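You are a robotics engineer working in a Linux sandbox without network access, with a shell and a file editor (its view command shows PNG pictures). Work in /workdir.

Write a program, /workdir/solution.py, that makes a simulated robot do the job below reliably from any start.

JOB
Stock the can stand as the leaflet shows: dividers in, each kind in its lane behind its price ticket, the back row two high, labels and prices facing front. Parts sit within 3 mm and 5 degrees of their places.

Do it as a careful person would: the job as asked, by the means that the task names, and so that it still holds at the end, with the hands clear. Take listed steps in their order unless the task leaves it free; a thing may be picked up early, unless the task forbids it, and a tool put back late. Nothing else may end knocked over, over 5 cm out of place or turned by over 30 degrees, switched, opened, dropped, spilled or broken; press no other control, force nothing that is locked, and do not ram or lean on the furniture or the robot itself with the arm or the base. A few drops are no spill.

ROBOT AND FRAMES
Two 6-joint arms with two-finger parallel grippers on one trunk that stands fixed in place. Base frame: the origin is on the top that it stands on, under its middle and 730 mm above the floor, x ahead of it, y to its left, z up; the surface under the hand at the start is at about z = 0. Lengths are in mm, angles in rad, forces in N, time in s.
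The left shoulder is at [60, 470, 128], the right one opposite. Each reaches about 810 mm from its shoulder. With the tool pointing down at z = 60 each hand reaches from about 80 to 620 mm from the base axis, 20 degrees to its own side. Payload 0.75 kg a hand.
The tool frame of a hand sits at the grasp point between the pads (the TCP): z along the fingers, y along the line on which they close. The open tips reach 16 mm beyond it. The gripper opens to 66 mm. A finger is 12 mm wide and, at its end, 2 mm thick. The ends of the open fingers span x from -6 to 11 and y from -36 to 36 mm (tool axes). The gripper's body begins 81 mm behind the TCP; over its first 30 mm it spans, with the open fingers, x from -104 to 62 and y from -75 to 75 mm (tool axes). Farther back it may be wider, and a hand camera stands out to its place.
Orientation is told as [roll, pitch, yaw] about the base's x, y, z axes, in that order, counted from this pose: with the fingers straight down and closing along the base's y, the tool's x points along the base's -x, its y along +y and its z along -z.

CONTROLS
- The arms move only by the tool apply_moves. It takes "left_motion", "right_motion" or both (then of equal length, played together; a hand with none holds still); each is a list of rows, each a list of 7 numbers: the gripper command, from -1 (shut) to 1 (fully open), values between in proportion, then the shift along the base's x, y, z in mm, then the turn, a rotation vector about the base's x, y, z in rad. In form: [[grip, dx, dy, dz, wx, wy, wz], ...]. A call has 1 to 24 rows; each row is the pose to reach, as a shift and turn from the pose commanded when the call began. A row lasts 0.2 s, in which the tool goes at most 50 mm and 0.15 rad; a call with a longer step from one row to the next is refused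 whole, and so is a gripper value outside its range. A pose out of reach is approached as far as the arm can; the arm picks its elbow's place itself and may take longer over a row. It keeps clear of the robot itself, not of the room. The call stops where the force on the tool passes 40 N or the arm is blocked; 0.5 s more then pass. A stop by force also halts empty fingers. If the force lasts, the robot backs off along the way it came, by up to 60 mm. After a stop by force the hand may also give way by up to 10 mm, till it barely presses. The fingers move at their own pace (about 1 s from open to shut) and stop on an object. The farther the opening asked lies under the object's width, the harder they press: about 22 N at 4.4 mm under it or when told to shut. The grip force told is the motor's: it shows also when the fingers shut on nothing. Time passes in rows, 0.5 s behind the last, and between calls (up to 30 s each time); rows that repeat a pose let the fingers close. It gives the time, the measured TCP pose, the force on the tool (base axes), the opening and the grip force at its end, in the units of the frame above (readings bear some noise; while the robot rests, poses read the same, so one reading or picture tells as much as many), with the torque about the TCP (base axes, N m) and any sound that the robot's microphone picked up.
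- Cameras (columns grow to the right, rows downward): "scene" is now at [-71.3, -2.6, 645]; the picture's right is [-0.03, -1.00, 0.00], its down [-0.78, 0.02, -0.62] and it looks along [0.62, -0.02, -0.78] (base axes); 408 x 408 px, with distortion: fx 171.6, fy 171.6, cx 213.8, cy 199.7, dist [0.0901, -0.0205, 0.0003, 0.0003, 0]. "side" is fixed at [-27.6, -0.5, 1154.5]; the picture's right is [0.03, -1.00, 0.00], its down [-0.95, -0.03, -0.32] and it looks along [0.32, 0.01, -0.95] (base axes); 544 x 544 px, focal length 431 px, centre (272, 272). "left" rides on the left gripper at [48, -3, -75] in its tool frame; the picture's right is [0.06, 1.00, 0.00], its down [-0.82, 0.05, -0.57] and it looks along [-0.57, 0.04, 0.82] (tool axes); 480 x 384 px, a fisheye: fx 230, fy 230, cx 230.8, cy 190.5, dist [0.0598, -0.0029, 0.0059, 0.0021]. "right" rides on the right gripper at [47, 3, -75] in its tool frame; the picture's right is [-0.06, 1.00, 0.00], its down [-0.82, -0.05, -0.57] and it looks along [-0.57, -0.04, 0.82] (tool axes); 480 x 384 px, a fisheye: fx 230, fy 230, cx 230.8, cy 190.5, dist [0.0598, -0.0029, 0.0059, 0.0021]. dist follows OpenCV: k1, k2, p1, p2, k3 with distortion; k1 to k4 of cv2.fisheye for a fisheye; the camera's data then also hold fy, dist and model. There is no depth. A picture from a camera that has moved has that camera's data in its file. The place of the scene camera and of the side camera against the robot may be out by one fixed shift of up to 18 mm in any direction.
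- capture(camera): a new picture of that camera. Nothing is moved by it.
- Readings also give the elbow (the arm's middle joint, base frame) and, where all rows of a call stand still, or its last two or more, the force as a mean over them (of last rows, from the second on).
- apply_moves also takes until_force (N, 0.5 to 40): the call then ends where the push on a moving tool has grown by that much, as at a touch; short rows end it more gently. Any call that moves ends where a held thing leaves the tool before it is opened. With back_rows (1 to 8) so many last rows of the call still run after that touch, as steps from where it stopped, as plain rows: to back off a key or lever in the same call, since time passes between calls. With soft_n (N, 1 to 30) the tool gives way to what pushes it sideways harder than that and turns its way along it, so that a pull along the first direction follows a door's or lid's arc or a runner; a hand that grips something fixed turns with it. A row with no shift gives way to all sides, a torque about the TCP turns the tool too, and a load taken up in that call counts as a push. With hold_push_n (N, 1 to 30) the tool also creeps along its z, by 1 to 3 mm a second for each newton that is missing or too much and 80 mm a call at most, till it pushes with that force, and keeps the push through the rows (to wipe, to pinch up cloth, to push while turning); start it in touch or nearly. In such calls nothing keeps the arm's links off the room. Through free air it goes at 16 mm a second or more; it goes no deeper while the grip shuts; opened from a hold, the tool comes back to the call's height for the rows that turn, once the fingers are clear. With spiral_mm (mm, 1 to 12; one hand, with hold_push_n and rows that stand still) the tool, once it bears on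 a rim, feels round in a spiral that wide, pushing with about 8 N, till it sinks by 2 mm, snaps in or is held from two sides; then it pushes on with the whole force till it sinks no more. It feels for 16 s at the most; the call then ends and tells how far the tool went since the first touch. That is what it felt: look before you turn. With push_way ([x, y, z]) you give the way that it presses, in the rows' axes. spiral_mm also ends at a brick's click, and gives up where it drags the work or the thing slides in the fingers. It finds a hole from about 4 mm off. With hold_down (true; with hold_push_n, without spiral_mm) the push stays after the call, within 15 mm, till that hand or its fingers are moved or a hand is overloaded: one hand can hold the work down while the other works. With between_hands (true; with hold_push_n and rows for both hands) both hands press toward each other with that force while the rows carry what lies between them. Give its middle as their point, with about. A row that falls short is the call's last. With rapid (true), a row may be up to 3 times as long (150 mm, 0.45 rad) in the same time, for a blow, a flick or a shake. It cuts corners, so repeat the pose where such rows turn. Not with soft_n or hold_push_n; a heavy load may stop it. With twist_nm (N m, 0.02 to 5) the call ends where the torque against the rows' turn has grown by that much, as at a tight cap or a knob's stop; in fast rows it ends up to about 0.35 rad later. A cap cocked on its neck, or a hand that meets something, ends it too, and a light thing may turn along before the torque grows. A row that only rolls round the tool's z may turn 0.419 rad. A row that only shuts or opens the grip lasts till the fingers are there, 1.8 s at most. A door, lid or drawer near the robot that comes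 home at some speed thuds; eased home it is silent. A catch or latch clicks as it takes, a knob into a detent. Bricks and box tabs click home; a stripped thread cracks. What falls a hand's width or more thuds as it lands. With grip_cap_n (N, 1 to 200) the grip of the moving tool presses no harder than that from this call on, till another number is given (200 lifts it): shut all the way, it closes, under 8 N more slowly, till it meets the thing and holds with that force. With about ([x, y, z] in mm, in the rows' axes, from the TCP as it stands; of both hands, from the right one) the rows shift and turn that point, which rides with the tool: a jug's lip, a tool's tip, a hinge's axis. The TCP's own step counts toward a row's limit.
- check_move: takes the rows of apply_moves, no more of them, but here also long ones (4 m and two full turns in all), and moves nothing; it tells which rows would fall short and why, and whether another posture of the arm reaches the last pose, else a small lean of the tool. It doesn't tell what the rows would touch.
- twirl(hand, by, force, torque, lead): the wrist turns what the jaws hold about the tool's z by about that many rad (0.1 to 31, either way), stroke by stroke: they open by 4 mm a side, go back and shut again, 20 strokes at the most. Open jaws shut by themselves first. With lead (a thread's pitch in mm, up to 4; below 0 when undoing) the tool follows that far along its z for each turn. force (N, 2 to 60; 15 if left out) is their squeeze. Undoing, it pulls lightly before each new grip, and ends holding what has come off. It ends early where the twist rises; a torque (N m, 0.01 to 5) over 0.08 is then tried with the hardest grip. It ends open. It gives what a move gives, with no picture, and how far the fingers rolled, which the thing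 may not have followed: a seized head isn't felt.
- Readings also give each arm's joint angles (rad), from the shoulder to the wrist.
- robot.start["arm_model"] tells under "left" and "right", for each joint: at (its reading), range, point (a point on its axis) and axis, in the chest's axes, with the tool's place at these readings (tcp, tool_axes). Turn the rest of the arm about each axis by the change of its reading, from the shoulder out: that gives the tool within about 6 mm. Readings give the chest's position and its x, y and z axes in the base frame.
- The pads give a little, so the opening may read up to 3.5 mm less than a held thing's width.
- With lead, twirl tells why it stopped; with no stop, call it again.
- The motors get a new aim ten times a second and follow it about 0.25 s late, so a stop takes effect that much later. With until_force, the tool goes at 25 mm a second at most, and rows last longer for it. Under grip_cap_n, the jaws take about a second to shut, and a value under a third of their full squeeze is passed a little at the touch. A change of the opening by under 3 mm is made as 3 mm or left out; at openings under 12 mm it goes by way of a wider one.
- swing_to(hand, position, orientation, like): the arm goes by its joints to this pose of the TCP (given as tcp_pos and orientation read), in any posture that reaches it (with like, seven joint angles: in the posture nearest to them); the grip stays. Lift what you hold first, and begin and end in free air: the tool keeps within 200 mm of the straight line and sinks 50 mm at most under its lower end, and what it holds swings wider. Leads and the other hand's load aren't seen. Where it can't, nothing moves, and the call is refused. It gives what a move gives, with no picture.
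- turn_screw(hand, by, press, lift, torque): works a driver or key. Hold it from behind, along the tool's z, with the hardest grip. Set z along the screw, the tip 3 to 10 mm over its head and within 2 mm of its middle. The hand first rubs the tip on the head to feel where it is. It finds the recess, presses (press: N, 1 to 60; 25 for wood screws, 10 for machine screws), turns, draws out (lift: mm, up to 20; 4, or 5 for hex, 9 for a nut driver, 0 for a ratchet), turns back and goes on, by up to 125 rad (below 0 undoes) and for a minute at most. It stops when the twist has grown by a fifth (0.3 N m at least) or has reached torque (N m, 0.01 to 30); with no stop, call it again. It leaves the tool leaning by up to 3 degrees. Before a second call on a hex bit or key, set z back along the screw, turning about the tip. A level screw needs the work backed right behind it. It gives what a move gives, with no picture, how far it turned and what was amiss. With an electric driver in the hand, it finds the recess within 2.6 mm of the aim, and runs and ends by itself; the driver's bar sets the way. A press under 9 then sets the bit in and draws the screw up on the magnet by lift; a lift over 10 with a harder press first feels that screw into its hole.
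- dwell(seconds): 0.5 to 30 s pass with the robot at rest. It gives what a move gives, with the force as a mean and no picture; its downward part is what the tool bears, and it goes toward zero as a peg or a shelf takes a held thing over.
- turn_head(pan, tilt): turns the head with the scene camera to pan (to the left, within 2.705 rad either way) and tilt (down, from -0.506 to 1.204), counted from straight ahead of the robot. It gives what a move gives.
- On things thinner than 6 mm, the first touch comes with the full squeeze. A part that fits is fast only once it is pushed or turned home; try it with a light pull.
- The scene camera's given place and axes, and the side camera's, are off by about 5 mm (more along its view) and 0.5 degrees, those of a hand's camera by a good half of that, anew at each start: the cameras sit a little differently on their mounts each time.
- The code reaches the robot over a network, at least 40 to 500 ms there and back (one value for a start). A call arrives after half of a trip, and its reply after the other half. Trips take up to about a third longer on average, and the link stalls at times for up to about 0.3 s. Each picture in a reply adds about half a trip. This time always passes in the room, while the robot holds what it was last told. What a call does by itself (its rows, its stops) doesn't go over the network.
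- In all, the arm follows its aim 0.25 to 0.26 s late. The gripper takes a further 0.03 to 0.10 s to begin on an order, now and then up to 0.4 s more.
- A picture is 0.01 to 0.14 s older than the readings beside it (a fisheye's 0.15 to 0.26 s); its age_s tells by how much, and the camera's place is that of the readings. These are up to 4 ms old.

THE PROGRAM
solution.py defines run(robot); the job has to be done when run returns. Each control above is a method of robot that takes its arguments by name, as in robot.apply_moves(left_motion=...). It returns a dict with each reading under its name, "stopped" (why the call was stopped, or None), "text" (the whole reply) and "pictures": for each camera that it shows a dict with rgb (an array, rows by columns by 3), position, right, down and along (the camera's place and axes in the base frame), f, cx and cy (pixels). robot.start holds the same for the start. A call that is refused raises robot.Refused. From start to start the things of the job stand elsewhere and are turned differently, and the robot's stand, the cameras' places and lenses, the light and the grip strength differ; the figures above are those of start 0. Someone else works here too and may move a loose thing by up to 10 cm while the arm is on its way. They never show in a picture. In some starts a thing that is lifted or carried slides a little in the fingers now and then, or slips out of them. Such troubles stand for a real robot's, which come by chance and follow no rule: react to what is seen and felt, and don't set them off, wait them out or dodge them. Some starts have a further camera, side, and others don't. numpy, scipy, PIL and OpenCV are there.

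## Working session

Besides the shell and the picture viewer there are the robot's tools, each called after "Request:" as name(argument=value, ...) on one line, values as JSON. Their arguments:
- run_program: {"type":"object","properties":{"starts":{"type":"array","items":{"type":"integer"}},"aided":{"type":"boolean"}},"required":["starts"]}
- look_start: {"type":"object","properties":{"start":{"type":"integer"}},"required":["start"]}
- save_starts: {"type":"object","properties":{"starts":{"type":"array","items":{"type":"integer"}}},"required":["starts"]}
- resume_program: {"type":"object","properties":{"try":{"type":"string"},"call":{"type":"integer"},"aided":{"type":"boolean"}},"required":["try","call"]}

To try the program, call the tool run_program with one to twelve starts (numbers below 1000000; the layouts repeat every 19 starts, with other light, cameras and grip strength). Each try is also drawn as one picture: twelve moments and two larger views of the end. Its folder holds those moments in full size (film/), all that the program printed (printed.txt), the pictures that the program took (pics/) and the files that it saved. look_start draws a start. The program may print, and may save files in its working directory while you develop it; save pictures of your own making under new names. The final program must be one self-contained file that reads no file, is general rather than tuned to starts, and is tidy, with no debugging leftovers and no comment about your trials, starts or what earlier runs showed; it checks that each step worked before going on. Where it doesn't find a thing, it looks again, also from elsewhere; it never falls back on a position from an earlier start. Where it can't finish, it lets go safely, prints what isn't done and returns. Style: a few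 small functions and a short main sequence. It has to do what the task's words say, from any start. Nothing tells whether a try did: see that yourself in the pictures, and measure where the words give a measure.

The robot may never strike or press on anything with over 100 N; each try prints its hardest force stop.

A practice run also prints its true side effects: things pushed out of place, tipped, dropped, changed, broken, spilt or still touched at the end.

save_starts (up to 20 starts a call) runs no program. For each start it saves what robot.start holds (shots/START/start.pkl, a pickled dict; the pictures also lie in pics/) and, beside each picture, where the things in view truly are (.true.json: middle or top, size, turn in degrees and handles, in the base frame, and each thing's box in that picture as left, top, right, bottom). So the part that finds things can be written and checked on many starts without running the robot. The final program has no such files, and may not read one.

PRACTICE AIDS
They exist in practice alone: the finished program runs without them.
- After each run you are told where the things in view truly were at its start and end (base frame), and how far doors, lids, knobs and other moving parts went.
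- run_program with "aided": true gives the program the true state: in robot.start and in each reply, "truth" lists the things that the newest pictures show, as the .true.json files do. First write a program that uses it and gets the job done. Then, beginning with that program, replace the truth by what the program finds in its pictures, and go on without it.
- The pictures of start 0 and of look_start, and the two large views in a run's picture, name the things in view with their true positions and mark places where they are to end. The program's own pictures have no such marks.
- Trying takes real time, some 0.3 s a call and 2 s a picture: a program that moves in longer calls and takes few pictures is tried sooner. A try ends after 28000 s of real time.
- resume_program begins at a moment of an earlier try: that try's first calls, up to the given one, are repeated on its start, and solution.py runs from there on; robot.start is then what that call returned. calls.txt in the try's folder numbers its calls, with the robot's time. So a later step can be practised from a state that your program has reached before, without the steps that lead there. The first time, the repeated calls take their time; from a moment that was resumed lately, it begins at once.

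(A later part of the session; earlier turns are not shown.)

```bash
cd /workdir && cat src/30_vision.py src/35_finding.py src/37_labels.py && cut -c1-150 src/36_inks.py | head -20
```

```text
# ---------------------------------------------------------------- fitting shapes to pictures

class View:
    """A picture, its lens, its camera's pose, and the things known to stand in the way."""

    def __init__(self, picture):
        self.rgb = picture["rgb"]
        self.told = frame(picture["position"], [picture["right"], picture["down"], picture["along"]])
        self.pose = self.told
        self.fisheye = picture.get("model") == "fisheye"
        self.dist = np.concatenate([picture.get("dist", []), np.zeros(4)])
        self.focal = np.array([picture["f"], picture.get("fy", picture["f"])])
        self.centre = np.array([picture["cx"], picture["cy"]]) - 0.5
        smooth = cv2.GaussianBlur(self.rgb.astype(np.float32), (0, 0), 0.7)
        self.hsv = cv2.split(cv2.cvtColor(smooth / 255, cv2.COLOR_RGB2HSV))
        log = np.log(smooth + 40)
        red, green, blue = log.transpose(2, 0, 1)
        self.tones = np.dstack([log.mean(2), 0.7 * (red - green), 0.7 * (blue - (red + green) / 2)])
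        self.in_hand, self.around, self.edge_maps = [], [], {}

    def pixels(self, T, points):
        """Where points of the frame T show."""
        local = (inv(self.pose) @ T).astype(np.float32)
        x, y, z = local[:3, :3] @ np.float32(points).reshape(-1, 3).T + local[:3, 3:]
        off, k = np.sqrt(x * x + y * y) + 1e-6, self.dist.tolist()
        t = np.arctan2(off, z) if self.fisheye else np.minimum(off / np.maximum(z, 1e-3), 1.9)
        tt = t * t
        bent = t / off * (1 + tt * (k[0] + tt * (k[1] + self.fisheye * tt * (k[2] + tt * k[3]))))
        return (np.stack([x * bent, y * bent], -1) * self.focal + self.centre).reshape(*np.shape(points)[:-1], 2)

    def inside(self, uv):
        framed = np.all((uv > 4) & (uv < np.array(self.rgb.shape[1::-1]) - 5), -1)
        return framed & (np.linalg.norm(uv - self.centre, axis=-1) < (250 if self.fisheye else 999))

    def eye(self, T):
        return (inv(T) @ self.pose)[:3, 3]

    def shows(self, T, points, but=None):
        """Which points of the frame T are in the picture and not hidden by anything known."""
        seen = self.inside(self.pixels(T, points))
        blocks = self.around + [(key, shape, self.pose @ P, grow) for key, shape, P, grow in self.in_hand]
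        for key, shape, P, grow in blocks:
            if key is not but:
                seen[seen] = ~shape.hides(self.eye(P), carry(inv(P) @ T, points[seen]), grow)
        return seen

    def edge_map(self, blur):
        """Strength of the edges across each of eight directions, less its local level."""
        if blur not in self.edge_maps:
            gx, gy = (cv2.Sobel(self.tones, cv2.CV_32F, i, 1 - i, scale=1 / 8) for i in (1, 0))
            maps = []
            for c, s in [(float(np.cos(a)), float(np.sin(a))) for a in np.arange(8) * np.pi / 8]:
                across, along = ((gx * c + gy * s) ** 2).sum(2), ((gy * c - gx * s) ** 2).sum(2)
                strength = np.maximum(across - 2 * along, 0) / (across + 0.03 ** 2)
                maps.append(cv2.GaussianBlur(strength, (0, 0), blur) - cv2.GaussianBlur(strength, (0, 0), 3 * blur + 1))
            self.edge_maps[blur] = np.array(maps)
        return self.edge_maps[blur]


def sample(image, uv):
    uv = uv.astype(np.float32)
    return cv2.remap(image, uv[..., 0], uv[..., 1], cv2.INTER_LINEAR, borderMode=cv2.BORDER_REPLICATE)


def outline(view, shape, T, but):
    """The shape's visible edge samples: points, pixels, unit normals, darker side, weight."""
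    samples = shape.edges(view.eye(T))
    points, along, dark = samples[view.shows(T, samples[:, 0], but)].transpose(1, 0, 2)
    uv = view.pixels(T, points)
    tangent = (view.pixels(T, points + 0.1 * along) - uv) * 10
    length = np.linalg.norm(tangent, axis=1) + 1e-9
    normal = tangent[:, ::-1] * (-1, 1) / length[:, None]
    darker = np.sign(((view.pixels(T, points + dark) - uv) * normal).sum(1).round(3))
    return points, uv, normal, darker, np.minimum(length / 4, 1)


def edge_peaks(view, uv, normal, darker, reach):
    """Offsets, strengths and darker sides of the picture's edges along each normal."""
    steps = np.arange(-reach - 2, reach + 3.0)
    line = uv[:, None] + steps[:, None] * normal[:, None]
    profile = sum(sample(view.tones, line + k * normal[:, None, ::-1] * (1, -1)) for k in (-1.5, 0, 1.5)) / 3
    slope = (profile[:, 2:] - profile[:, :-2]) / 2
    signed = np.maximum(-darker[:, None] * slope[..., 0], 0)
    rise = np.where(darker[:, None] == 0, np.linalg.norm(slope, axis=2), signed)
    a, b, c = rise[:, :-2], rise[:, 1:-1], rise[:, 2:]
    peak = (b > a) & (b >= c)
    offset = steps[2:-2] + peak * 0.5 * (a - c) / np.minimum(a - 2 * b + c, -1e-9)
    return offset, peak * b ** 2 / (b ** 2 + 0.03 ** 2), -np.tanh(slope[:, 1:-1, 0] / 0.15)


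class Fit:
    """A shape's pose in a picture, the share of its outline found there, and how firmly that fixes it."""

    def __init__(self, T, support=0.0, amount=0.0, firmness=np.zeros((6, 6))):
        self.pose, self.support, self.amount, self.firmness = T, support, amount, firmness


def refine(view, shape, start, prior, spread, but, reaches):
    """Draws the shape's outline onto the nearest edges of the picture, weighed against the prior pose.

    Bright things look a little larger than they are; that glow is fitted as a seventh unknown.
    """
    T, pull = start, block_diag(np.linalg.inv(spread), 1 / 0.4 ** 2)
    for reach in reaches:
        points, uv, normal, darker, weight = outline(view, shape, T, but)
        if len(points) < 8:
            return Fit(start)
        offset, strength, glow = edge_peaks(view, uv, normal, darker, reach)
        flow = np.stack([((view.pixels(T @ pose(e[:3], e[3:]), points) - uv) * normal).sum(1) / e.sum()
                         for e in np.diag([0.2] * 3 + [0.002] * 3)], 1)
        away, step = np.append(six(inv(prior) @ T), -0.15), np.append(np.zeros(6), 0.15)
        for width in np.geomspace(reach / 2, max(reach / 6, 0.6), 6):
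            match = strength * np.exp(-0.5 * ((offset - glow * step[6] - (flow @ step[:6])[:, None]) / width) ** 2)
            found = match.sum(1) + 1e-9
            trust = weight * found / (found + 0.15) / (2 * width) ** 2
            rows = np.column_stack([flow, (match * glow).sum(1) / found])
            normals = rows.T @ (rows * trust[:, None])
            step = np.linalg.solve(normals + pull, rows.T @ (trust * (match * offset).sum(1) / found) - pull @ away)
        T = T @ pose(step[:3], step[3:6])
    firmness = normals[:6, :6] - np.outer(normals[6, :6], normals[6, :6]) / (normals + pull)[6, 6]
    return Fit(T, np.minimum(found, 1) @ weight / weight.sum(), weight.sum(), firmness)


def edge_scores(view, shape, T, steps, but, blur):
    """How well the shape's outline meets edges after each of many small steps (shift, turn) from T."""
    points, _, normal, _, weight = outline(view, shape, T, but)
    if weight.sum() < 4:
        return np.zeros(len(steps))
    some = np.searchsorted(np.cumsum(weight), np.linspace(0.01, 0.99, min(90, len(points))) * weight.sum())
    way = np.round(np.arctan2(normal[some, 1], normal[some, 0]) * 8 / np.pi).astype(int) % 8
    turns = Rotation.from_rotvec(steps[:, 3:]).as_matrix()
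    uv = view.pixels(T, points[some] @ turns.transpose(0, 2, 1) + steps[:, None, :3])
    u, v = np.clip(uv.round().astype(int), 0, np.array(view.rgb.shape[1::-1]) - 1).transpose(2, 0, 1)
    return view.edge_map(blur)[way, v, u].mean(1)


def locate(view, shape, prior, spread, but=None, draws=0):
    """The best fit of a shape near a prior pose; with draws, that many poses of the spread are tried first."""
    starts = [prior]
    if draws:
        steps = np.random.default_rng(0).multivariate_normal(np.zeros(6), spread, draws)
        best = np.argsort(-edge_scores(view, shape, prior, steps, but, 2.0 if view.fisheye else 1.0))[:6]
        starts += [prior @ pose(step[:3], step[3:]) for step in steps[best]]
    reaches = (8, 4, 3) if view.fisheye else (3, 2)
    fits = [refine(view, shape, start, prior, spread, but, reaches) for start in starts]
    return max(fits, key=lambda fit: fit.support - 0.002 * oddness(prior, fit.pose, spread))


def oddness(prior, T, spread):
    away = six(inv(prior) @ T)
    return away @ np.linalg.solve(spread, away)



# ---------------------------------------------------------------- finding the parts

HUES = {"red": (-14, 14, 0.4), "yellow": (39, 64, 0.55), "green": (78, 140, 0.36), "blue": (198, 240, 0.25)}


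def tinted(view, colour):
    """Which pixels of the picture have this colour."""
    hue, saturation, value = view.hsv
    if colour == "white":
        return (saturation < 0.2) & (value > 0.2)
    low, high, least = HUES[colour]
    return ((hue - low) % 360 < high - low) & (saturation > least) & (value > 0.07)


def tint_counts(view, shape, colour, T, but=None):
    """At how many of its visible points a thing at T shows this colour, and how many are visible."""
    points = shape.skin(view.eye(T))
    u, v = view.pixels(T, points[view.shows(T, points, but)]).round().astype(int).T
    return np.array([tinted(view, colour)[v, u].sum(), len(u)])


def coloured_cells(views, shape, colour, rest):
    """The cells of the table over which the pictures agree in showing this colour."""
    hearts = np.mgrid[-260:380:6, -640:560:6, 0:1].reshape(3, -1).T + (0, 0, carry(rest, shape.heart)[2])
    hearts, yes, no = hearts[BOUNDS.distance(hearts) > 15], 0, 0
    for view in views:
        off = cv2.distanceTransform(np.uint8(~tinted(view, colour)), cv2.DIST_L2, 3)
        distance = np.linalg.norm(hearts - view.pose[:3, 3], axis=1)
        seen = view.shows(np.eye(4), hearts) & (distance < 480)
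        near = sample(off, view.pixels(np.eye(4), hearts)[None])[0] * distance / view.focal[0] < shape.girth
        yes, no = yes + (seen & near), no + (seen & ~near)
    return np.unique((hearts[(yes >= 2) & (3 * no <= yes), :2] / 30).round(), axis=0) * 30


def rough_poses(views, shape, colour, rest, yaws):
    """Poses, best first, at which a thing that rests like this meets the edges of the pictures."""
    turns = [0.0] if len(yaws) == 1 else np.arange(-6, 7, 3) * DEG
    steps = np.array([(x, y, 0, 0, 0, w) for x in range(-15, 16, 3) for y in range(-15, 16, 3) for w in turns])
    found = []
    for cell, yaw in itertools.product(coloured_cells(views, shape, colour, rest), yaws):
        T = flat(*cell, 0, yaw) @ pose(-carry(rest, shape.heart) * (1, 1, 0)) @ rest
        own = (steps.reshape(-1, 3) @ T[:3, :3]).reshape(-1, 6)
        scores = np.mean([edge_scores(view, shape, T, own, None, 2.0) for view in nearest(views, T, 3)], 0)
        found.append((scores.max(), moved(T, steps[scores.argmax()])))
    return [T for score, T in sorted(found, key=lambda one: -one[0]) if score > 0.015]


def nearest(views, T, count):
    """The pictures taken nearest to a place from the robot's side of it."""
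    return sorted(views, key=lambda view: np.linalg.norm(view.pose[:2, 3] + (110, 0) - T[:2, 3]))[:count]


def judge(views, shape, colour, T):
    """Fits a thing near T in the pictures: its pose, and how well outline and colour bear it out."""
    upright = pose(turn=six(inv(T))[3:])
    spread = doubt((2.5, 2.5, 1.0), (0.5, 0.5, 0.1 if shape is CAN else 2.5), upright)
    fits = [locate(view, shape, T, spread) for view in views]
    firmness = sum(fit.firmness for fit in fits) + np.linalg.inv(spread)
    step = np.linalg.solve(firmness, sum(fit.firmness @ six(inv(T) @ fit.pose) for fit in fits))
    T = T @ pose(step[:3], step[3:])
    fits = [locate(view, shape, T, spread / 25) for view in views]
    support = sum(fit.support * fit.amount for fit in fits) / (sum(fit.amount for fit in fits) + 10)
    hits, count = sum(tint_counts(view, shape, colour, T) for view in views)
    return support * min(1.0, hits / (count + 5) / 0.6), T


class Part:
    def __init__(self, shape, colour, T):
        self.shape, self.colour, self.pose, self.placed = shape, colour, T, False

    def __str__(self):
        return f"{self.colour} {self.shape.name}"


def overlaps(views, shape, T):
    """Whether a thing at T would lie within something that the pictures are known to show."""
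    points = carry(T, shape.shell * 0.8 + 0.2 * np.array(shape.heart))
    return any(other.distance(carry(inv(P), points)).min() < (0 if other is STAND else 5) for _, other, P, _ in views[0].around)


def find_parts(views, wanted, rests):
    """Up to so many parts of each shape and colour; the surest come first and hide what is behind them."""
    hints = [(shape, colour, T) for (shape, colour), count in wanted.items() if count
             for rest, yaws in rests(shape) for T in spaced(rough_poses(views, shape, colour, rest, yaws), 8 + 5 * count)]
    parts, wanted = [], dict(wanted)
    for least in 0.5, 0.42, 0.36:
        hints = [hint for hint in hints if wanted[hint[:2]] and not overlaps(views, hint[0], hint[2])]
        judged = [(*judge(nearest(views, T, 4), shape, colour, T), shape, colour) for shape, colour, T in hints]
        for score, T, shape, colour in sorted(judged, key=lambda one: -one[0]):
            if score > least and wanted[shape, colour] and not overlaps(views, shape, T):
                parts.append(Part(shape, colour, T))
                parts[-1].score = score
                wanted[shape, colour] -= 1
                for view in views:
                    view.around = view.around + [(parts[-1], shape, T, 1.0)]
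    return parts


def spaced(poses, count):
    """The first poses of a list that lie apart from each other."""
    kept = []
    for T in poses:
        if len(kept) < count and all(np.linalg.norm(T[:3, 3] - U[:3, 3]) > 9 for U in kept):
            kept.append(T)
    return kept


def standing(shape):
    """How a part stands in its tray or rack: its pose over the origin, and the turns to try."""
    return [(flat(0, 0, 4), [0.0])] if shape is CAN else [(flat(0, 0, 7), np.arange(-45, 46, 15) * DEG)]


# ---------------------------------------------------------------- reading which way a can's label faces

BANDS = (68, 77), (46, 55), (22, 34)
BLANK_BAND = 60, 64
TURNS = np.arange(-180, 180) * DEG


def label_bands(view, T, but):
    """Brightness against the blank label, and its weight, by band and by degree around a can's front."""
    outward = -np.stack([np.cos(TURNS), np.sin(TURNS), 0 * TURNS], 1)
    levels, weights = [], []
    for low, high in BANDS + (BLANK_BAND,):
        points = outward * (CAN_RADIUS - 0.5) + np.linspace(low, high, 7)[:, None, None] * (0, 0, 1)
        sight = view.eye(T) - points[3]
        distance = np.linalg.norm(sight, axis=1)
        facing = np.maximum((sight * outward).sum(1) / distance - 0.2, 0)
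        seen = view.shows(T, points[[0, -1]].reshape(-1, 3), but).reshape(2, -1).all(0)
        levels.append(sample(view.tones[..., 0], view.pixels(T, points)).mean(0))
        weights.append(seen * facing * (150 / distance) ** 2)
    return np.array(levels[:-1]) - levels[-1], np.array(weights[:-1]) * (weights[-1] > 0)


def label_turn(views, colour, T, but):
    """By how much a can is turned beyond its pose T, and how well its label then matches."""
    ink = np.array([np.interp(TURNS, TURNS[::3], list(map(int, row)), period=2 * np.pi) for row in LABELS[colour]])
    turned = np.array([np.roll(ink, shift, 1) for shift in range(-180, 180)])
    both = seen = known = 1e-9
    for view in views:
        level, weight = label_bands(view, T, but)
        share = weight / (weight.sum(1, keepdims=True) + 1e-9)
        level = level - (level * share).sum(1, keepdims=True)
        model = turned - (turned * share).sum(2, keepdims=True)
        both, seen = both + (weight * level * model).sum((1, 2)), seen + (weight * (level ** 2 + 0.0002)).sum()
        known = known + (weight * (model ** 2 + 0.05)).sum((1, 2))
    match = both / np.sqrt(seen * known)
    return TURNS[match.argmax()], match.max()

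LABELS = {
    "red": (
        "111111111111111111111111111111111111111112247887677776566667777777777779877752111221111111111111111111111111122111111112",
        "001245666666666678888841111111111111111112343343334333333333332344454455555566422221122211123434433333333333111111111111",
        "111245555556676777666631111111111111111111111111111111111111111111111112111111111110000000002554433322211111111111111111",
    ),
    "yellow": (
        "433333333333333223332333333333333333333344443223333333333333333333333333332334333333333333333333344444444567777777865544",
        "223455566667777778999974333333333333333333321122111110001220011111111111220123333333333333332222222222211111111111111122",
        "122356674333488887776653333333233322222112245666666666554445555555666655556665555555545544456775333224434555566777543221",
    ),
    "green": (
        "111111111011111111111111000111111111111111114677666665556665555555665555555532222222222222222221111111110000000000101111",
        "001367777511111111111111111111111111111111355545555555545443234444433443343332100000000000012221111111222333333332111111",
        "001258831111111111111111111111111232322222222211122233333332222332211111111000000000000000013554333223333443454698200000",
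    ),
    "blue": (
        "211111111111111111111111111011111101111111112465467577669878876788778888789974222222222222211111111111111111111222222222",
        "112467777776663111111111111111111111111112455455566655666657776556566666555565322211222222224444445544444433333222211111",
```

```bash
cd /workdir && cat src/40_arm.py src/50_scene.py
```

```text
# ---------------------------------------------------------------- the arms

JOINTS = [0, 1, 3, 4, 5, 6]
FINGERTIPS = pose((3.4, 0, 15))
OPEN, SHUT, WRIST = 66.0, 0.0, 200.0


class Trouble(Exception):
    """A step did not work."""


class Arm:
    """One arm. Its readings are corrected by offsets that the pictures of the stand teach."""

    def __init__(self, robot, name, state, own):
        self.robot, self.name, self.state, self.own = robot, name, state, own
        model = robot.start["arm_model"][name]
        chest = frame(robot.start["chest position"], robot.start["chest axes"])
        self.q = self.zero = np.array(model["at"])[JOINTS]
        self.limits = np.array(model["range"])[JOINTS].T
        self.points = carry(chest, np.array(model["point"])[JOINTS])
        axes = np.array(model["axis"])[JOINTS] @ chest[:3, :3].T
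        self.axes = axes / np.linalg.norm(axes, axis=1, keepdims=True)
        self.tool = chest @ frame(model["tcp"], model["tool_axes"])
        self.side = 1 if name == "left" else -1
        self.lag, self.bias = np.zeros(6), np.eye(4)
        self.grip, self.held, self.hold, self.parked = OPEN, None, None, False
        self.told_mount = inv(self.read(robot.start)) @ View(robot.start["pictures"][name]).told
        self.mount = inv(FINGERTIPS) @ self.told_mount

    def chain(self, q):
        """The TCP's pose in the base frame at these joint angles, and its Jacobian."""
        T, points, axes = np.eye(4), [], []
        for point, axis, turn in zip(self.points, self.axes, q - self.zero):
            points.append(carry(T, point))
            axes.append(T[:3, :3] @ axis)
            joint = pose(point, axis * turn)
            joint[:3, 3] -= joint[:3, :3] @ point
            T = T @ joint
        T = T @ self.tool
        return T, np.vstack([np.cross(axes, T[:3, 3] - points).T, np.transpose(axes)])

    def solve(self, T, q):
        """The joint angles near q that bring the TCP nearest to a pose in the base frame."""
        scale = np.array([1, 1, 1, 200, 200, 200])
        for _ in range(30):
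            now, jacobian = self.chain(q)
            miss, jacobian = gap(now, T) * scale, jacobian * scale[:, None]
            if np.abs(miss).max() < 0.02:
                break
            step = np.linalg.solve(jacobian.T @ jacobian + 25 * np.eye(6), jacobian.T @ miss)
            q = np.clip(q + step * min(1, 0.4 / np.abs(step).max()), *self.limits)
            q[2] = max(q[2], 0.22)
        return q

    def read(self, reply):
        turn = Rotation.from_euler("xyz", reply[self.name + "_orientation"]).as_rotvec()
        T = pose(reply[self.name + "_tcp_pos"], turn) @ DOWN
        self.q = self.solve(T, np.array(reply[self.name + "_joint angles"])[JOINTS])
        self.opening = round(reply[self.name + "_opening"], 1)
        return T

    def offsets(self, state):
        """The base's pose, the joints' offsets and the fingertips' pose on the TCP."""
        own = state[self.own]
        return flat(state[0], state[1], 0, state[2]), own[:6], FINGERTIPS @ pose(own[6:9], own[9:])

    def modelled(self, state):
        base, joints, tips = self.offsets(state)
        return base @ self.chain(self.q + joints)[0] @ tips

    @property
    def tips(self):
        """The fingertips' true pose."""
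        return self.modelled(self.state) @ self.bias

    @property
    def shoulder(self):
        return carry(self.offsets(self.state)[0], self.points[1])

    def joints_along(self, path):
        """The joint readings at which the fingertips are at each pose of a path."""
        base, joints, tips = self.offsets(self.state)
        goals = [self.q]
        for T in path:
            goals.append(self.solve(inv(base) @ T @ inv(tips @ self.bias), goals[-1] + joints) - joints)
        return goals[1:]

    def play(self, q):
        """How far each joint trails its aim because of friction."""
        lever = np.linalg.norm((self.chain(q)[0][:3, 3] - self.points[1])[:2])
        return np.array([2.8, 5 + 0.03 * lever, 3.5 + 0.006 * lever, 2.5, 3, 2.5]) / 1000

    def drive(self, goals, free=True):
        """Takes the joints through their goals, each led by its play."""
        q, lag, aims = self.q, self.lag, []
        for goal in goals:
            play = self.play(goal)
            share = np.clip((np.abs(goal - q) - 0.0003) / (0.2 * play), 0, 1)
            q, lag = goal, lag + share * (np.sign(goal - q) * play - lag)
            aims.append(q + lag)
        self.command(aims, free=free)

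    def command(self, aims, rest=1, free=True):
        """Plays joint aims as rows, and keeps track of how the joints lag."""
        poses = [self.chain(self.q + self.lag)[0]]
        for aim in aims:
            poses += between(poses[-1], self.chain(aim)[0], 48.0)
        poses += [poses[-1]] * rest
        for first in range(0, len(poses) - 1, 24):
            rows = [[self.grip / 33 - 1, *map(float, gap(poses[first], T))] for T in poses[first + 1:first + 25]]
            reply = self.robot.apply_moves(**{self.name + "_motion": rows})
            self.read(reply)
            if reply["stopped"]:
                self.lag = np.zeros(6)
                raise Trouble(f"the {self.name} arm was stopped: {reply['stopped']}")
        self.lag = aims[-1] - self.q
        if free:
            self.lag = np.clip(self.lag, -self.play(self.q), self.play(self.q))

    def glide(self, *goals, pace=30.0, free=True):
        """Moves the fingertips through poses along straight lines, and slows down toward the last."""
        path = [self.tips]
        for goal in goals:
            path += between(path[-1], goal, pace)
        path.insert(-1, moved(path[-2], 0.7 * gap(path[-2], path[-1])))
        self.drive(self.joints_along(path[1:]), free)

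    def nudge(self, shift, turn, point=np.eye(4), free=True):
        """Shifts and turns a frame of the hand a little in the level, with the wrist, whose play is least."""
        base, joints, _ = self.offsets(self.state)
        tcp, jacobian = self.chain(self.q + joints)
        axes = jacobian[3:, 3:].T @ base[:3, :3].T
        flow = np.cross(axes, (self.tips @ point)[:3, 3] - carry(base @ tcp, (0, 0, -WRIST)))
        step = np.linalg.solve(np.vstack([flow[:, :2].T, axes[:, 2]]), [*shift, turn])
        self.drive([self.q + (0, 0, 0, *step)], free)

    def settle(self, goal, within=1.0, point=np.eye(4)):
        """Corrects until the frame 'point' of the hand is that near (mm) to the goal, seen from above."""
        glides = 0
        for _ in range(7):
            miss = gap(self.tips @ point, goal)
            if np.hypot(*miss[:2]) > 3.5 or abs(miss[2]) > 3.5 or np.hypot(*miss[3:5]) > 1.5 * DEG:
                glides += 1
                if glides > 3:
                    raise Trouble(f"the {self.name} hand does not get to where it is sent")
                self.glide(goal @ inv(point), pace=12.0)
            elif np.hypot(*miss[:2]) > within or abs(miss[5]) > 0.8 * within * DEG:
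                self.nudge(miss[:2], miss[5], point)
            else:
                return

    def set_grip(self, opening):
        if opening != self.grip:
            self.grip = opening
            self.command([self.q + self.lag], rest=2 + int(abs(opening - self.opening) / 13), free=False)

# ---------------------------------------------------------------- what is known of the scene

class Scene:
    """The robot, its calibration against the stand, and the parts as last seen."""

    def __init__(self, robot):
        self.robot, self.parts = robot, []
        self.state = np.zeros(27)
        one_arm = [0.5 * DEG] * 3 + [3 * DEG, 2 * DEG, 3 * DEG] + [1.2] * 3 + [0.3 * DEG] * 3
        self.spread = np.diag(np.array([14, 14, 1.5 * DEG] + one_arm * 2) ** 2)
        self.left = Arm(robot, "left", self.state, slice(3, 15))
        self.right = Arm(robot, "right", self.state, slice(15, 27))
        self.arms = self.left, self.right

    def capture(self, camera):
        view = View(self.robot.capture(camera=camera)["pictures"][camera])
        view.around = [(STAND, STAND, np.eye(4), 0.5)]
        view.around += [(part, part.shape, part.pose, 1.0) for part in self.resting()]
        for arm in self.arms:
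            if arm.held and arm.name != camera:
                view.around += [(arm, finger_shape(arm.opening), arm.tips, 2.0), (arm, BODY, arm.tips, 0.0)]
                view.around.append((arm.held, arm.held.shape, arm.tips @ arm.hold, 2.0))
        return view

    def other(self, arm):
        return self.right if arm is self.left else self.left

    def resting(self):
        return [part for part in self.parts if part is not self.left.held and part is not self.right.held]

    def clearance(self, points, but=None):
        """How far these points stay from the table and from all that stands on it."""
        least = points[:, 2].min()
        things = [(STAND, np.eye(4)), (BOUNDS, np.eye(4))]
        for shape, T in things + [(part.shape, part.pose) for part in self.resting() if part is not but]:
            near = ((points - carry(T, shape.middle)) ** 2).sum(1) < (shape.radius + 20) ** 2
            if near.any():
                least = min(least, shape.distance(carry(inv(T), points[near])).min())
        return least

    def look(self, arm, draws=0):
        """A picture from a hand; what it shows of the stand corrects the arm's calibration."""
        view = self.capture(arm.name)
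        q = arm.solve(view.told @ inv(arm.told_mount), arm.q)
        arm.q, arm.lag = q, arm.lag + arm.q - q
        view.pose = arm.modelled(self.state) @ arm.mount
        view.in_hand = [(arm, finger_shape(arm.opening), inv(arm.mount), 1.5)]
        if arm.held:
            view.in_hand.append((arm.held, arm.held.shape, inv(arm.mount) @ arm.hold, 2.0))
        self.calibrate(arm, view, draws)
        arm.bias = inv(arm.modelled(self.state)) @ view.pose @ inv(arm.mount)
        return view

    def calibrate(self, arm, view, draws):
        """One step of a Kalman filter: the stand's pose in the picture against the expected one."""
        back, steps = inv(arm.modelled(self.state)), 0.01 * np.sqrt(np.diag(self.spread))
        slope = np.stack([-six(arm.modelled(self.state + step) @ back) / step.sum() for step in np.diag(steps)], 1)
        spread = slope @ self.spread @ slope.T + doubt(0.7, 0.2, view.pose)
        view.fit = fit = locate(view, STAND, np.eye(4), spread, STAND, draws)
        view.sure = fit.amount > 40 and fit.support > 0.42 and oddness(np.eye(4), fit.pose, spread) < 60
        if view.sure:
            gain = self.spread @ slope.T
            self.state += gain @ np.linalg.solve(spread, six(fit.pose))
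            self.spread -= gain @ np.linalg.solve(spread + np.linalg.inv(fit.firmness + 1e-6 * np.eye(6)), gain.T)
            view.pose = inv(fit.pose) @ view.pose


def find_stand(scene):
    """Finds the stand in the head camera's picture, and so the robot's place in the stand's frame."""
    for pan, tilt in (0, 0.95), (0.3, 0.8), (-0.3, 0.8):
        scene.robot.turn_head(pan=pan, tilt=tilt)
        view = scene.capture("scene")
        grid = np.array([(x, y, 0, 0, 0, 0) for x in range(-120, 121, 5) for y in range(-120, 121, 5)], float)
        starts = []
        for y, yaw in itertools.product((-120, 120), np.arange(-24, 25, 4) * DEG):
            scores = edge_scores(view, STAND, flat(320, y, 0, yaw), grid, STAND, 1.0)
            starts.append((scores.max(), flat(320, y, 0, yaw) @ pose(grid[scores.argmax(), :3])))
        starts = [T for _, T in sorted(starts, key=lambda start: -start[0])[:6]]
        fits = [locate(view, STAND, T, doubt(8, (0.6, 0.6, 4)), STAND) for T in starts]
        fit = max(fits, key=lambda fit: fit.support)
        if fit.support > 0.4:
            base = inv(flat(*fit.pose[:2, 3], 0, yaw_of(fit.pose)))
            scene.state[:3] = *base[:2, 3], yaw_of(base)
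            scene.head = inv(fit.pose)
            return
    raise Trouble("the stand was not found")


def calibrate_arm(scene, arm):
    """Learns the camera's mount from the fingers, and the joints' offsets from views of the stand."""
    sure, side = 0, arm.side
    for x, y, z, heading, tilt in (0, 130, 190, 35, 5), (10, 150, 170, 85, 10), (-10, 70, 160, 5, 20), (-40, 150, 230, 50, 0):
        travel(scene, arm, hand_pose((x, side * y, z), -side * heading * DEG, tilt * DEG))
        if not sure:
            view = scene.capture(arm.name)
            view.pose, view.around = arm.mount, []
            fit = locate(view, finger_shape(arm.opening), np.eye(4), doubt(3.5, 0.3, arm.mount), draws=1500)
            if fit.support < 0.6:
                continue
            arm.mount = inv(fit.pose) @ arm.mount
        sure += scene.look(arm, draws=6000).sure
        if sure == 3:
            return
    raise Trouble(f"the {arm.name} hand's camera did not make out the stand")
```

```bash
cd /workdir && cat src/60_planning.py src/70_skills.py src/80_job.py
```

```text
# ---------------------------------------------------------------- planning

class Handling:
    """How a kind of part is held, looked at and carried."""

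    def __init__(self, spot, headings, tilts, width, opening, peek, cruise):
        self.grasps = [(hand_pose(spot, heading * DEG, tilt * DEG), tilt / 25 + max(0, abs(heading) - 60) / 60)
                       for heading in headings for tilt in tilts]
        self.width, self.opening, self.peek, self.cruise = width, opening, peek, cruise


HANDLING = {
    DIVIDER: Handling((9, 0, 64), [0], (20, 30, 40, 50), width=6, opening=18, peek=(60, 45, 55), cruise=70),
    TICKET: Handling((0, 0, 25), (-90, 90), (0, 10, 20), width=3, opening=20, peek=(15, 40, 45), cruise=65),
    CAN: Handling((0, 0, 63), range(-165, 181, 15), (0, 10, 20, 28, 35), width=53, opening=OPEN, peek=(60, 0, 47), cruise=112),
}


def strain(arm, tips):
    """How awkward a pose is for the arm; infinite where it cannot take it."""
    wrist = carry(tips, (0, 0, -WRIST - FINGERTIPS[2, 3])) - arm.shoulder
    roll = abs(wrap(heading_of(tips) - np.arctan2(wrist[1], wrist[0])))
    if np.linalg.norm(wrist) > 599 or np.hypot(*wrist[:2]) < 105 or roll > 145 * DEG:
        return np.inf
    return (max(0, np.linalg.norm(wrist) - 530) / 35) ** 2 + max(0, 160 - np.hypot(*wrist[:2])) / 30 + roll ** 2 / 6


def grasp_costs(scene, arm, part, T):
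    """The cost of each grasp of a part that rests at T."""
    handling, costs = HANDLING[part.shape], []
    for grasp, _ in handling.grasps:
        tips = T @ grasp
        cost = max(strain(arm, tips), strain(arm, raised(tips, max(15, handling.cruise - T[2, 3]))))
        if cost < np.inf:
            room = scene.clearance(carry(tips, hand_points(handling.opening)), part)
            cost += np.inf if room < 1.5 else max(0, 10 - room) ** 2 / 12
        costs.append(cost)
    return np.array(costs)


def stopovers(scene, part):
    """Free places where a part can be put down for a new grip or for the other hand."""
    if part.shape is CAN:
        places = [flat(x, y, 0, yaw * DEG) for x, y in ((-75, 0), (-75, 80), (-75, -80)) for yaw in range(-90, 91, 30)]
    else:
        places = [place for shape, _, place in layout() if shape is part.shape]
    others = [other for other in scene.parts if other is not part]
    room = 75 if part.shape is CAN else 20
    return [T for T in places if all(np.linalg.norm((other.pose - T)[:2, 3]) > room for other in others)]


def plan(scene, parts, goal):
    """The first leg of the easiest way to bring one of the parts to the goal: part, arm, grasp and target."""
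    own = np.array([cost for _, cost in HANDLING[parts[0].shape].grasps])
    taking = {(part, arm): own + grasp_costs(scene, arm, part, part.pose) for part in parts for arm in scene.arms}
    giving = {arm: grasp_costs(scene, arm, parts[0], goal) for arm in scene.arms}
    legs = [(costs + giving[arm], part, arm, goal) for (part, arm), costs in taking.items()]
    if min(leg[0].min() for leg in legs) > 7:
        for stop in stopovers(scene, parts[0]):
            there = {arm: grasp_costs(scene, arm, parts[0], stop) for arm in scene.arms}
            onward = 3 + min((own + there[arm] + giving[arm]).min() for arm in scene.arms)
            legs += [(costs + there[arm] + onward, part, arm, stop) for (part, arm), costs in taking.items()]
    costs, part, arm, target = min(legs, key=lambda leg: leg[0].min())
    if costs.min() == np.inf:
        raise Trouble(f"no hand can bring a {part} to its place")
    return part, arm, HANDLING[part.shape].grasps[costs.argmin()][0], target


def passable(scene, arm, corners):
    """Whether the hand and its load keep clear on a way, the more so the farther from its ends."""
    points = hand_points(OPEN if arm.grip == OPEN else arm.opening)
    if arm.held:
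        points = np.concatenate([points, carry(arm.hold, arm.held.shape.shell)])
    for T in [T for A, B in itertools.pairwise(corners) for T in between(A, B, 15.0)]:
        out = min(np.linalg.norm((T - end)[:2, 3]) for end in (corners[0], corners[-1]))
        low = carry(raised(T, -min(10, 0.3 * out)), points)
        if scene.clearance(low) < min(12, 2 + 0.15 * out) or low[:, 2].min() < min(45, out):
            return False
    return True


def route(scene, arm, goal):
    """Moves the hand to a pose by the lowest way that is clear."""
    arm.parked, start = False, arm.tips
    for height in min(start[2, 3], goal[2, 3]) + np.arange(0, 260, 12):
        corners = [raised(T, max(0, height - T[2, 3])) for T in (start, goal)]
        if abs(wrap(heading_of(goal) - heading_of(start))) > 90 * DEG or abs(heading_of(goal) - heading_of(start)) > np.pi:
            middle = (corners[0] + corners[1])[:3, 3] / 2
            outward = middle - arm.shoulder
            ahead = np.arctan2(outward[1], outward[0])
            heading = ahead + (wrap(heading_of(start) - ahead) + wrap(heading_of(goal) - ahead)) / 2
            corners.insert(1, moved(corners[0], (*(middle - corners[0][:3, 3]), 0, 0, wrap(heading - heading_of(start)))))
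        if passable(scene, arm, corners):
            ways = [T for T, before in zip(corners + [goal], [start] + corners) if not np.allclose(T, before)]
            return arm.glide(*ways or [goal])
    raise Trouble(f"the {arm.name} hand has no clear way")


def park(scene, arm):
    """Takes a hand up and back to its own side."""
    if not arm.parked:
        x, y, _ = arm.shoulder
        route(scene, arm, hand_pose((x + 190, y - arm.side * 110, 260), -arm.side * 20 * DEG, 0))
        arm.parked = True


def travel(scene, arm, goal):
    park(scene, scene.other(arm))
    route(scene, arm, goal)


# ---------------------------------------------------------------- looking at parts

def survey(scene, arms):
    """Looks over the table with these hands and notes all parts there that are not yet in their places."""
    scene.parts = [part for part in scene.parts if part.placed or all(part.pose[1, 3] * arm.side < -100 for arm in arms)]
    views = []
    for arm in arms:
        arm.set_grip(OPEN)
        for ahead, y in (130, 220), (220, 220), (310, 230), (370, 390), (280, 400), (190, 400):
            travel(scene, arm, hand_pose((arm.shoulder[0] + ahead, arm.side * y, 215), 0, 0))
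            views.append(scene.look(arm))
    wanted = {}
    for shape, colour, _ in layout():
        wanted[shape, colour] = wanted.get((shape, colour), 0) + 1
    for part in scene.parts:
        wanted[part.shape, part.colour] -= 1
    for part in find_parts(views, wanted, standing):
        scene.parts.append(part)
        if part.shape is CAN:
            part.pose = part.pose @ flat(0, 0, 0, label_turn(views, part.colour, part.pose, part)[0])


def sight(view, part, shift, height, turn):
    """Corrects a resting part's pose from a picture, and tells whether it is seen there."""
    turns = {CAN: (0.3, 0.3, 0.05), DIVIDER: (1.5, 0.4 * height, turn), TICKET: (0.8 * height, 2.0, turn)}
    spread = doubt((shift, shift, height), turns[part.shape])
    fit = locate(view, part.shape, part.pose, spread, part, draws=int(150 * shift))
    hits, count = tint_counts(view, part.shape, part.colour, fit.pose, part)
    seen = fit.amount > 10 and fit.support > 0.4 and hits + 3 > 0.4 * count
    if seen:
        part.pose = fit.pose
    return seen


def inspect(scene, arm, part, grasp, height=0.7):
    """Looks at a part from just before its grasp, and notes where it is and which way it faces."""
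    back, aside, up = HANDLING[part.shape].peek
    tips = part.pose @ grasp
    level = flat(*tips[:3, 3], heading_of(tips))
    point = carry(level, (-back, aside * np.sign(carry(inv(level), arm.shoulder)[1]), up))
    upright = hand_pose(point, heading_of(tips), 12 * DEG)
    arm.set_grip(OPEN)
    travel(scene, arm, upright if part.shape is DIVIDER and strain(arm, upright) < 3 else moved(tips, point - tips[:3, 3]))
    view = scene.look(arm)
    if not sight(view, part, 4.0, height, 3.0):
        raise Trouble(f"the {part} is not where it was")
    if part.shape is CAN:
        turn, match = label_turn([view], part.colour, part.pose, part)
        part.pose = flat(*part.pose[:3, 3], yaw_of(part.pose) + turn * (match > 0.5))


def check_hold(scene, arm):
    """Looks at the part in the hand and notes how it sits in the fingers."""
    part = arm.held
    view = scene.look(arm)
    if abs(arm.opening - HANDLING[part.shape].width + 1) > (5 if part.shape is CAN else 1.9):
        raise Trouble(f"the {part} is not in the {arm.name} hand")
    sway = 0.1 if part.shape is DIVIDER else 1.0
    spread = doubt((1.5 * sway, 0.4, 2.0 * sway), (0.7, 2.5 * sway, 0.3), inv(arm.hold))
    fit = locate(view, part.shape, arm.tips @ arm.hold, spread, part, draws=500)
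    if fit.support > 0.35:
        arm.hold = inv(arm.tips) @ fit.pose


def watch(scene, arm):
    """Has the other hand see how the part sits lengthwise, which the holding hand's own camera cannot."""
    helper, part = scene.other(arm), arm.held
    if helper.parked:
        helper.set_grip(OPEN)
        route(scene, helper, hand_pose((50, arm.tips[1, 3] + helper.side * 205, 160), -helper.side * 80 * DEG, 25 * DEG))
    spread = doubt((3.0, 0.1, 3.0), (0.05, 5.0, 0.05), inv(arm.hold))
    fit = locate(scene.look(helper), part.shape, arm.tips @ arm.hold, spread, part, draws=1500)
    if fit.support > 0.35:
        arm.hold = inv(arm.tips) @ fit.pose


# ---------------------------------------------------------------- taking and putting

def take(scene, arm, part, grasp):
    """Grips a part and lifts it out of whatever it stands in."""
    handling = HANDLING[part.shape]
    above = part.shape.shell[:, 2].max() - grasp[2, 3] + 12
    travel(scene, arm, raised(part.pose @ grasp, above))
    if not sight(scene.look(arm), part, 1.5, 0.5, 1.5):
        raise Trouble(f"the {part} is not where it was")
    tips = flat(*part.pose[:3, 3], yaw_of(part.pose)) @ grasp
    tips[:3, 3] = (part.pose @ grasp)[:3, 3]
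    arm.set_grip(handling.opening)
    arm.settle(raised(tips, above), 2.0)
    arm.glide(tips, pace=12.0)
    arm.settle(tips, 0.8)
    arm.set_grip(SHUT)
    arm.held, arm.hold = part, inv(arm.tips) @ part.pose
    arm.hold[1, 3] -= carry(arm.hold, grasp[:3, 3])[1]
    arm.glide(raised(arm.tips, clear_height(scene, part, part.pose, 25) + 8), pace=12.0)
    check_hold(scene, arm)


def clear_height(scene, part, T, least=0):
    """How far above T a part is clear of the things around it."""
    return next(h for h in range(least, 400, 3) if scene.clearance(carry(raised(T, h), part.shape.shell), part) > 5.5)


def line_up(scene, arm, goal, within):
    """Brings the part in the hand to a pose in free air, by sight."""
    arm.glide(goal @ inv(arm.hold), pace=12.0)
    check_hold(scene, arm)
    arm.settle(goal, within, arm.hold)


def press(arm, goal, depth):
    """Pushes the part down toward a pose and beyond; tells how far above it the part stays."""
    arm.glide(raised(goal, -depth) @ inv(arm.hold), pace=6.0, free=False)
    return (arm.tips @ arm.hold - goal)[2, 3]


def enter_slot(scene, arm, rim, across):
    """Lowers the part onto the rim of its slot and feels to both sides until it sinks in."""
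    line_up(scene, arm, raised(rim, 4), 0.35)
    now = arm.tips @ arm.hold
    now[2, 3] = rim[2, 3]
    for side in 0, 1.5, -1.5, 2.5, -2.5, 4, -4:
        if press(arm, moved(now, side * across), 10) < -4:
            return
    raise Trouble(f"the {arm.held} did not go into its slot")


def put(scene, arm, target):
    """Carries the part in the hand to a target, sets it down or into its slot, and lets go."""
    part = arm.held
    entry = moved(target, (-7, 0, 0)) if part.shape is DIVIDER else target
    over = raised(entry, clear_height(scene, part, entry))
    travel(scene, arm, raised(over, 45 if part.shape is DIVIDER else 16) @ inv(arm.hold))
    check_hold(scene, arm)
    if part.shape is CAN:
        arm.glide(over @ inv(arm.hold), pace=12.0)
        arm.settle(over, 1.5, arm.hold)
        line_up(scene, arm, raised(target, 6), 0.6)
    elif part.shape is TICKET:
        enter_slot(scene, arm, raised(target, LIP_TOP - target[2, 3]), np.array([1, 0, 0]))
    else:
        watch(scene, arm)
        arm.settle(raised(over, 40), 2.0, arm.hold)
        enter_slot(scene, arm, raised(entry, RAIL_TOP - target[2, 3]), np.array([0, 1, 0]))
        press(arm, raised(entry, 30), 0)
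        press(arm, raised(moved(target, (2, 0, 0)), 27), 0)
    press(arm, target, 3 if part.shape is CAN else 6)
    if part.shape is DIVIDER:
        watch(scene, arm)
    let_go(arm)


def let_go(arm):
    """Opens the fingers and draws them up and off the part."""
    part, arm.held = arm.held, None
    part.pose = arm.tips @ arm.hold
    arm.set_grip(HANDLING[part.shape].opening)
    top = carry(part.pose, part.shape.shell)[:, 2].max()
    arm.glide(raised(arm.tips, top + 14 - arm.tips[2, 3]), pace=12.0)


# ---------------------------------------------------------------- the job

def layout():
    """Shape, colour and place of each part, in the leaflet's order."""
    lanes = [(colour, (1.5 - lane) * PITCH) for lane, colour in enumerate(("blue", "yellow", "red", "green"))]
    front, back = (LIP_BACK + RAIL_FRONT) / 2, (RAIL_BACK + WALL_FRONT) / 2
    places = [(DIVIDER, "white", flat((LIP_BACK + WALL_FRONT) / 2, y, 10)) for y in (-PITCH, 0, PITCH)]
    places += [(TICKET, colour, flat(TICKET_SLOT, y, 15)) for colour, y in lanes]
    for x, z in (back, BACK_FLOOR), (front, FRONT_FLOOR), (back, BACK_FLOOR + CAN_HEIGHT):
        places += [(CAN, colour, flat(x, y, z)) for colour, y in lanes]
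    return places


def is_at(part, place):
    miss = gap(part.pose, place)
    return np.hypot(*miss[:2]) < 2.0 and abs(miss[2]) < 2.5 and np.linalg.norm(miss[3:]) < 3 * DEG


def stock(scene, shape, colour, place):
    """Brings one part to its place, and sees that it is there."""
    chosen = None
    for _ in range(5):
        parts = [part for part in scene.parts if (part.shape, part.colour, part.placed) == (shape, colour, False)]
        part, arm, grasp, target = plan(scene, [chosen] if chosen else parts, place)
        known = part.pose
        inspect(scene, arm, part, grasp)
        if abs(wrap(yaw_of(part.pose) - yaw_of(known))) > 8 * DEG:
            continue
        take(scene, arm, part, grasp)
        put(scene, arm, target)
        inspect(scene, arm, part, grasp, 2.0)
        chosen = part
        if is_at(part, place):
            part.placed = True
            return
    raise Trouble(f"the {colour} {shape.name} is not in its place")
```

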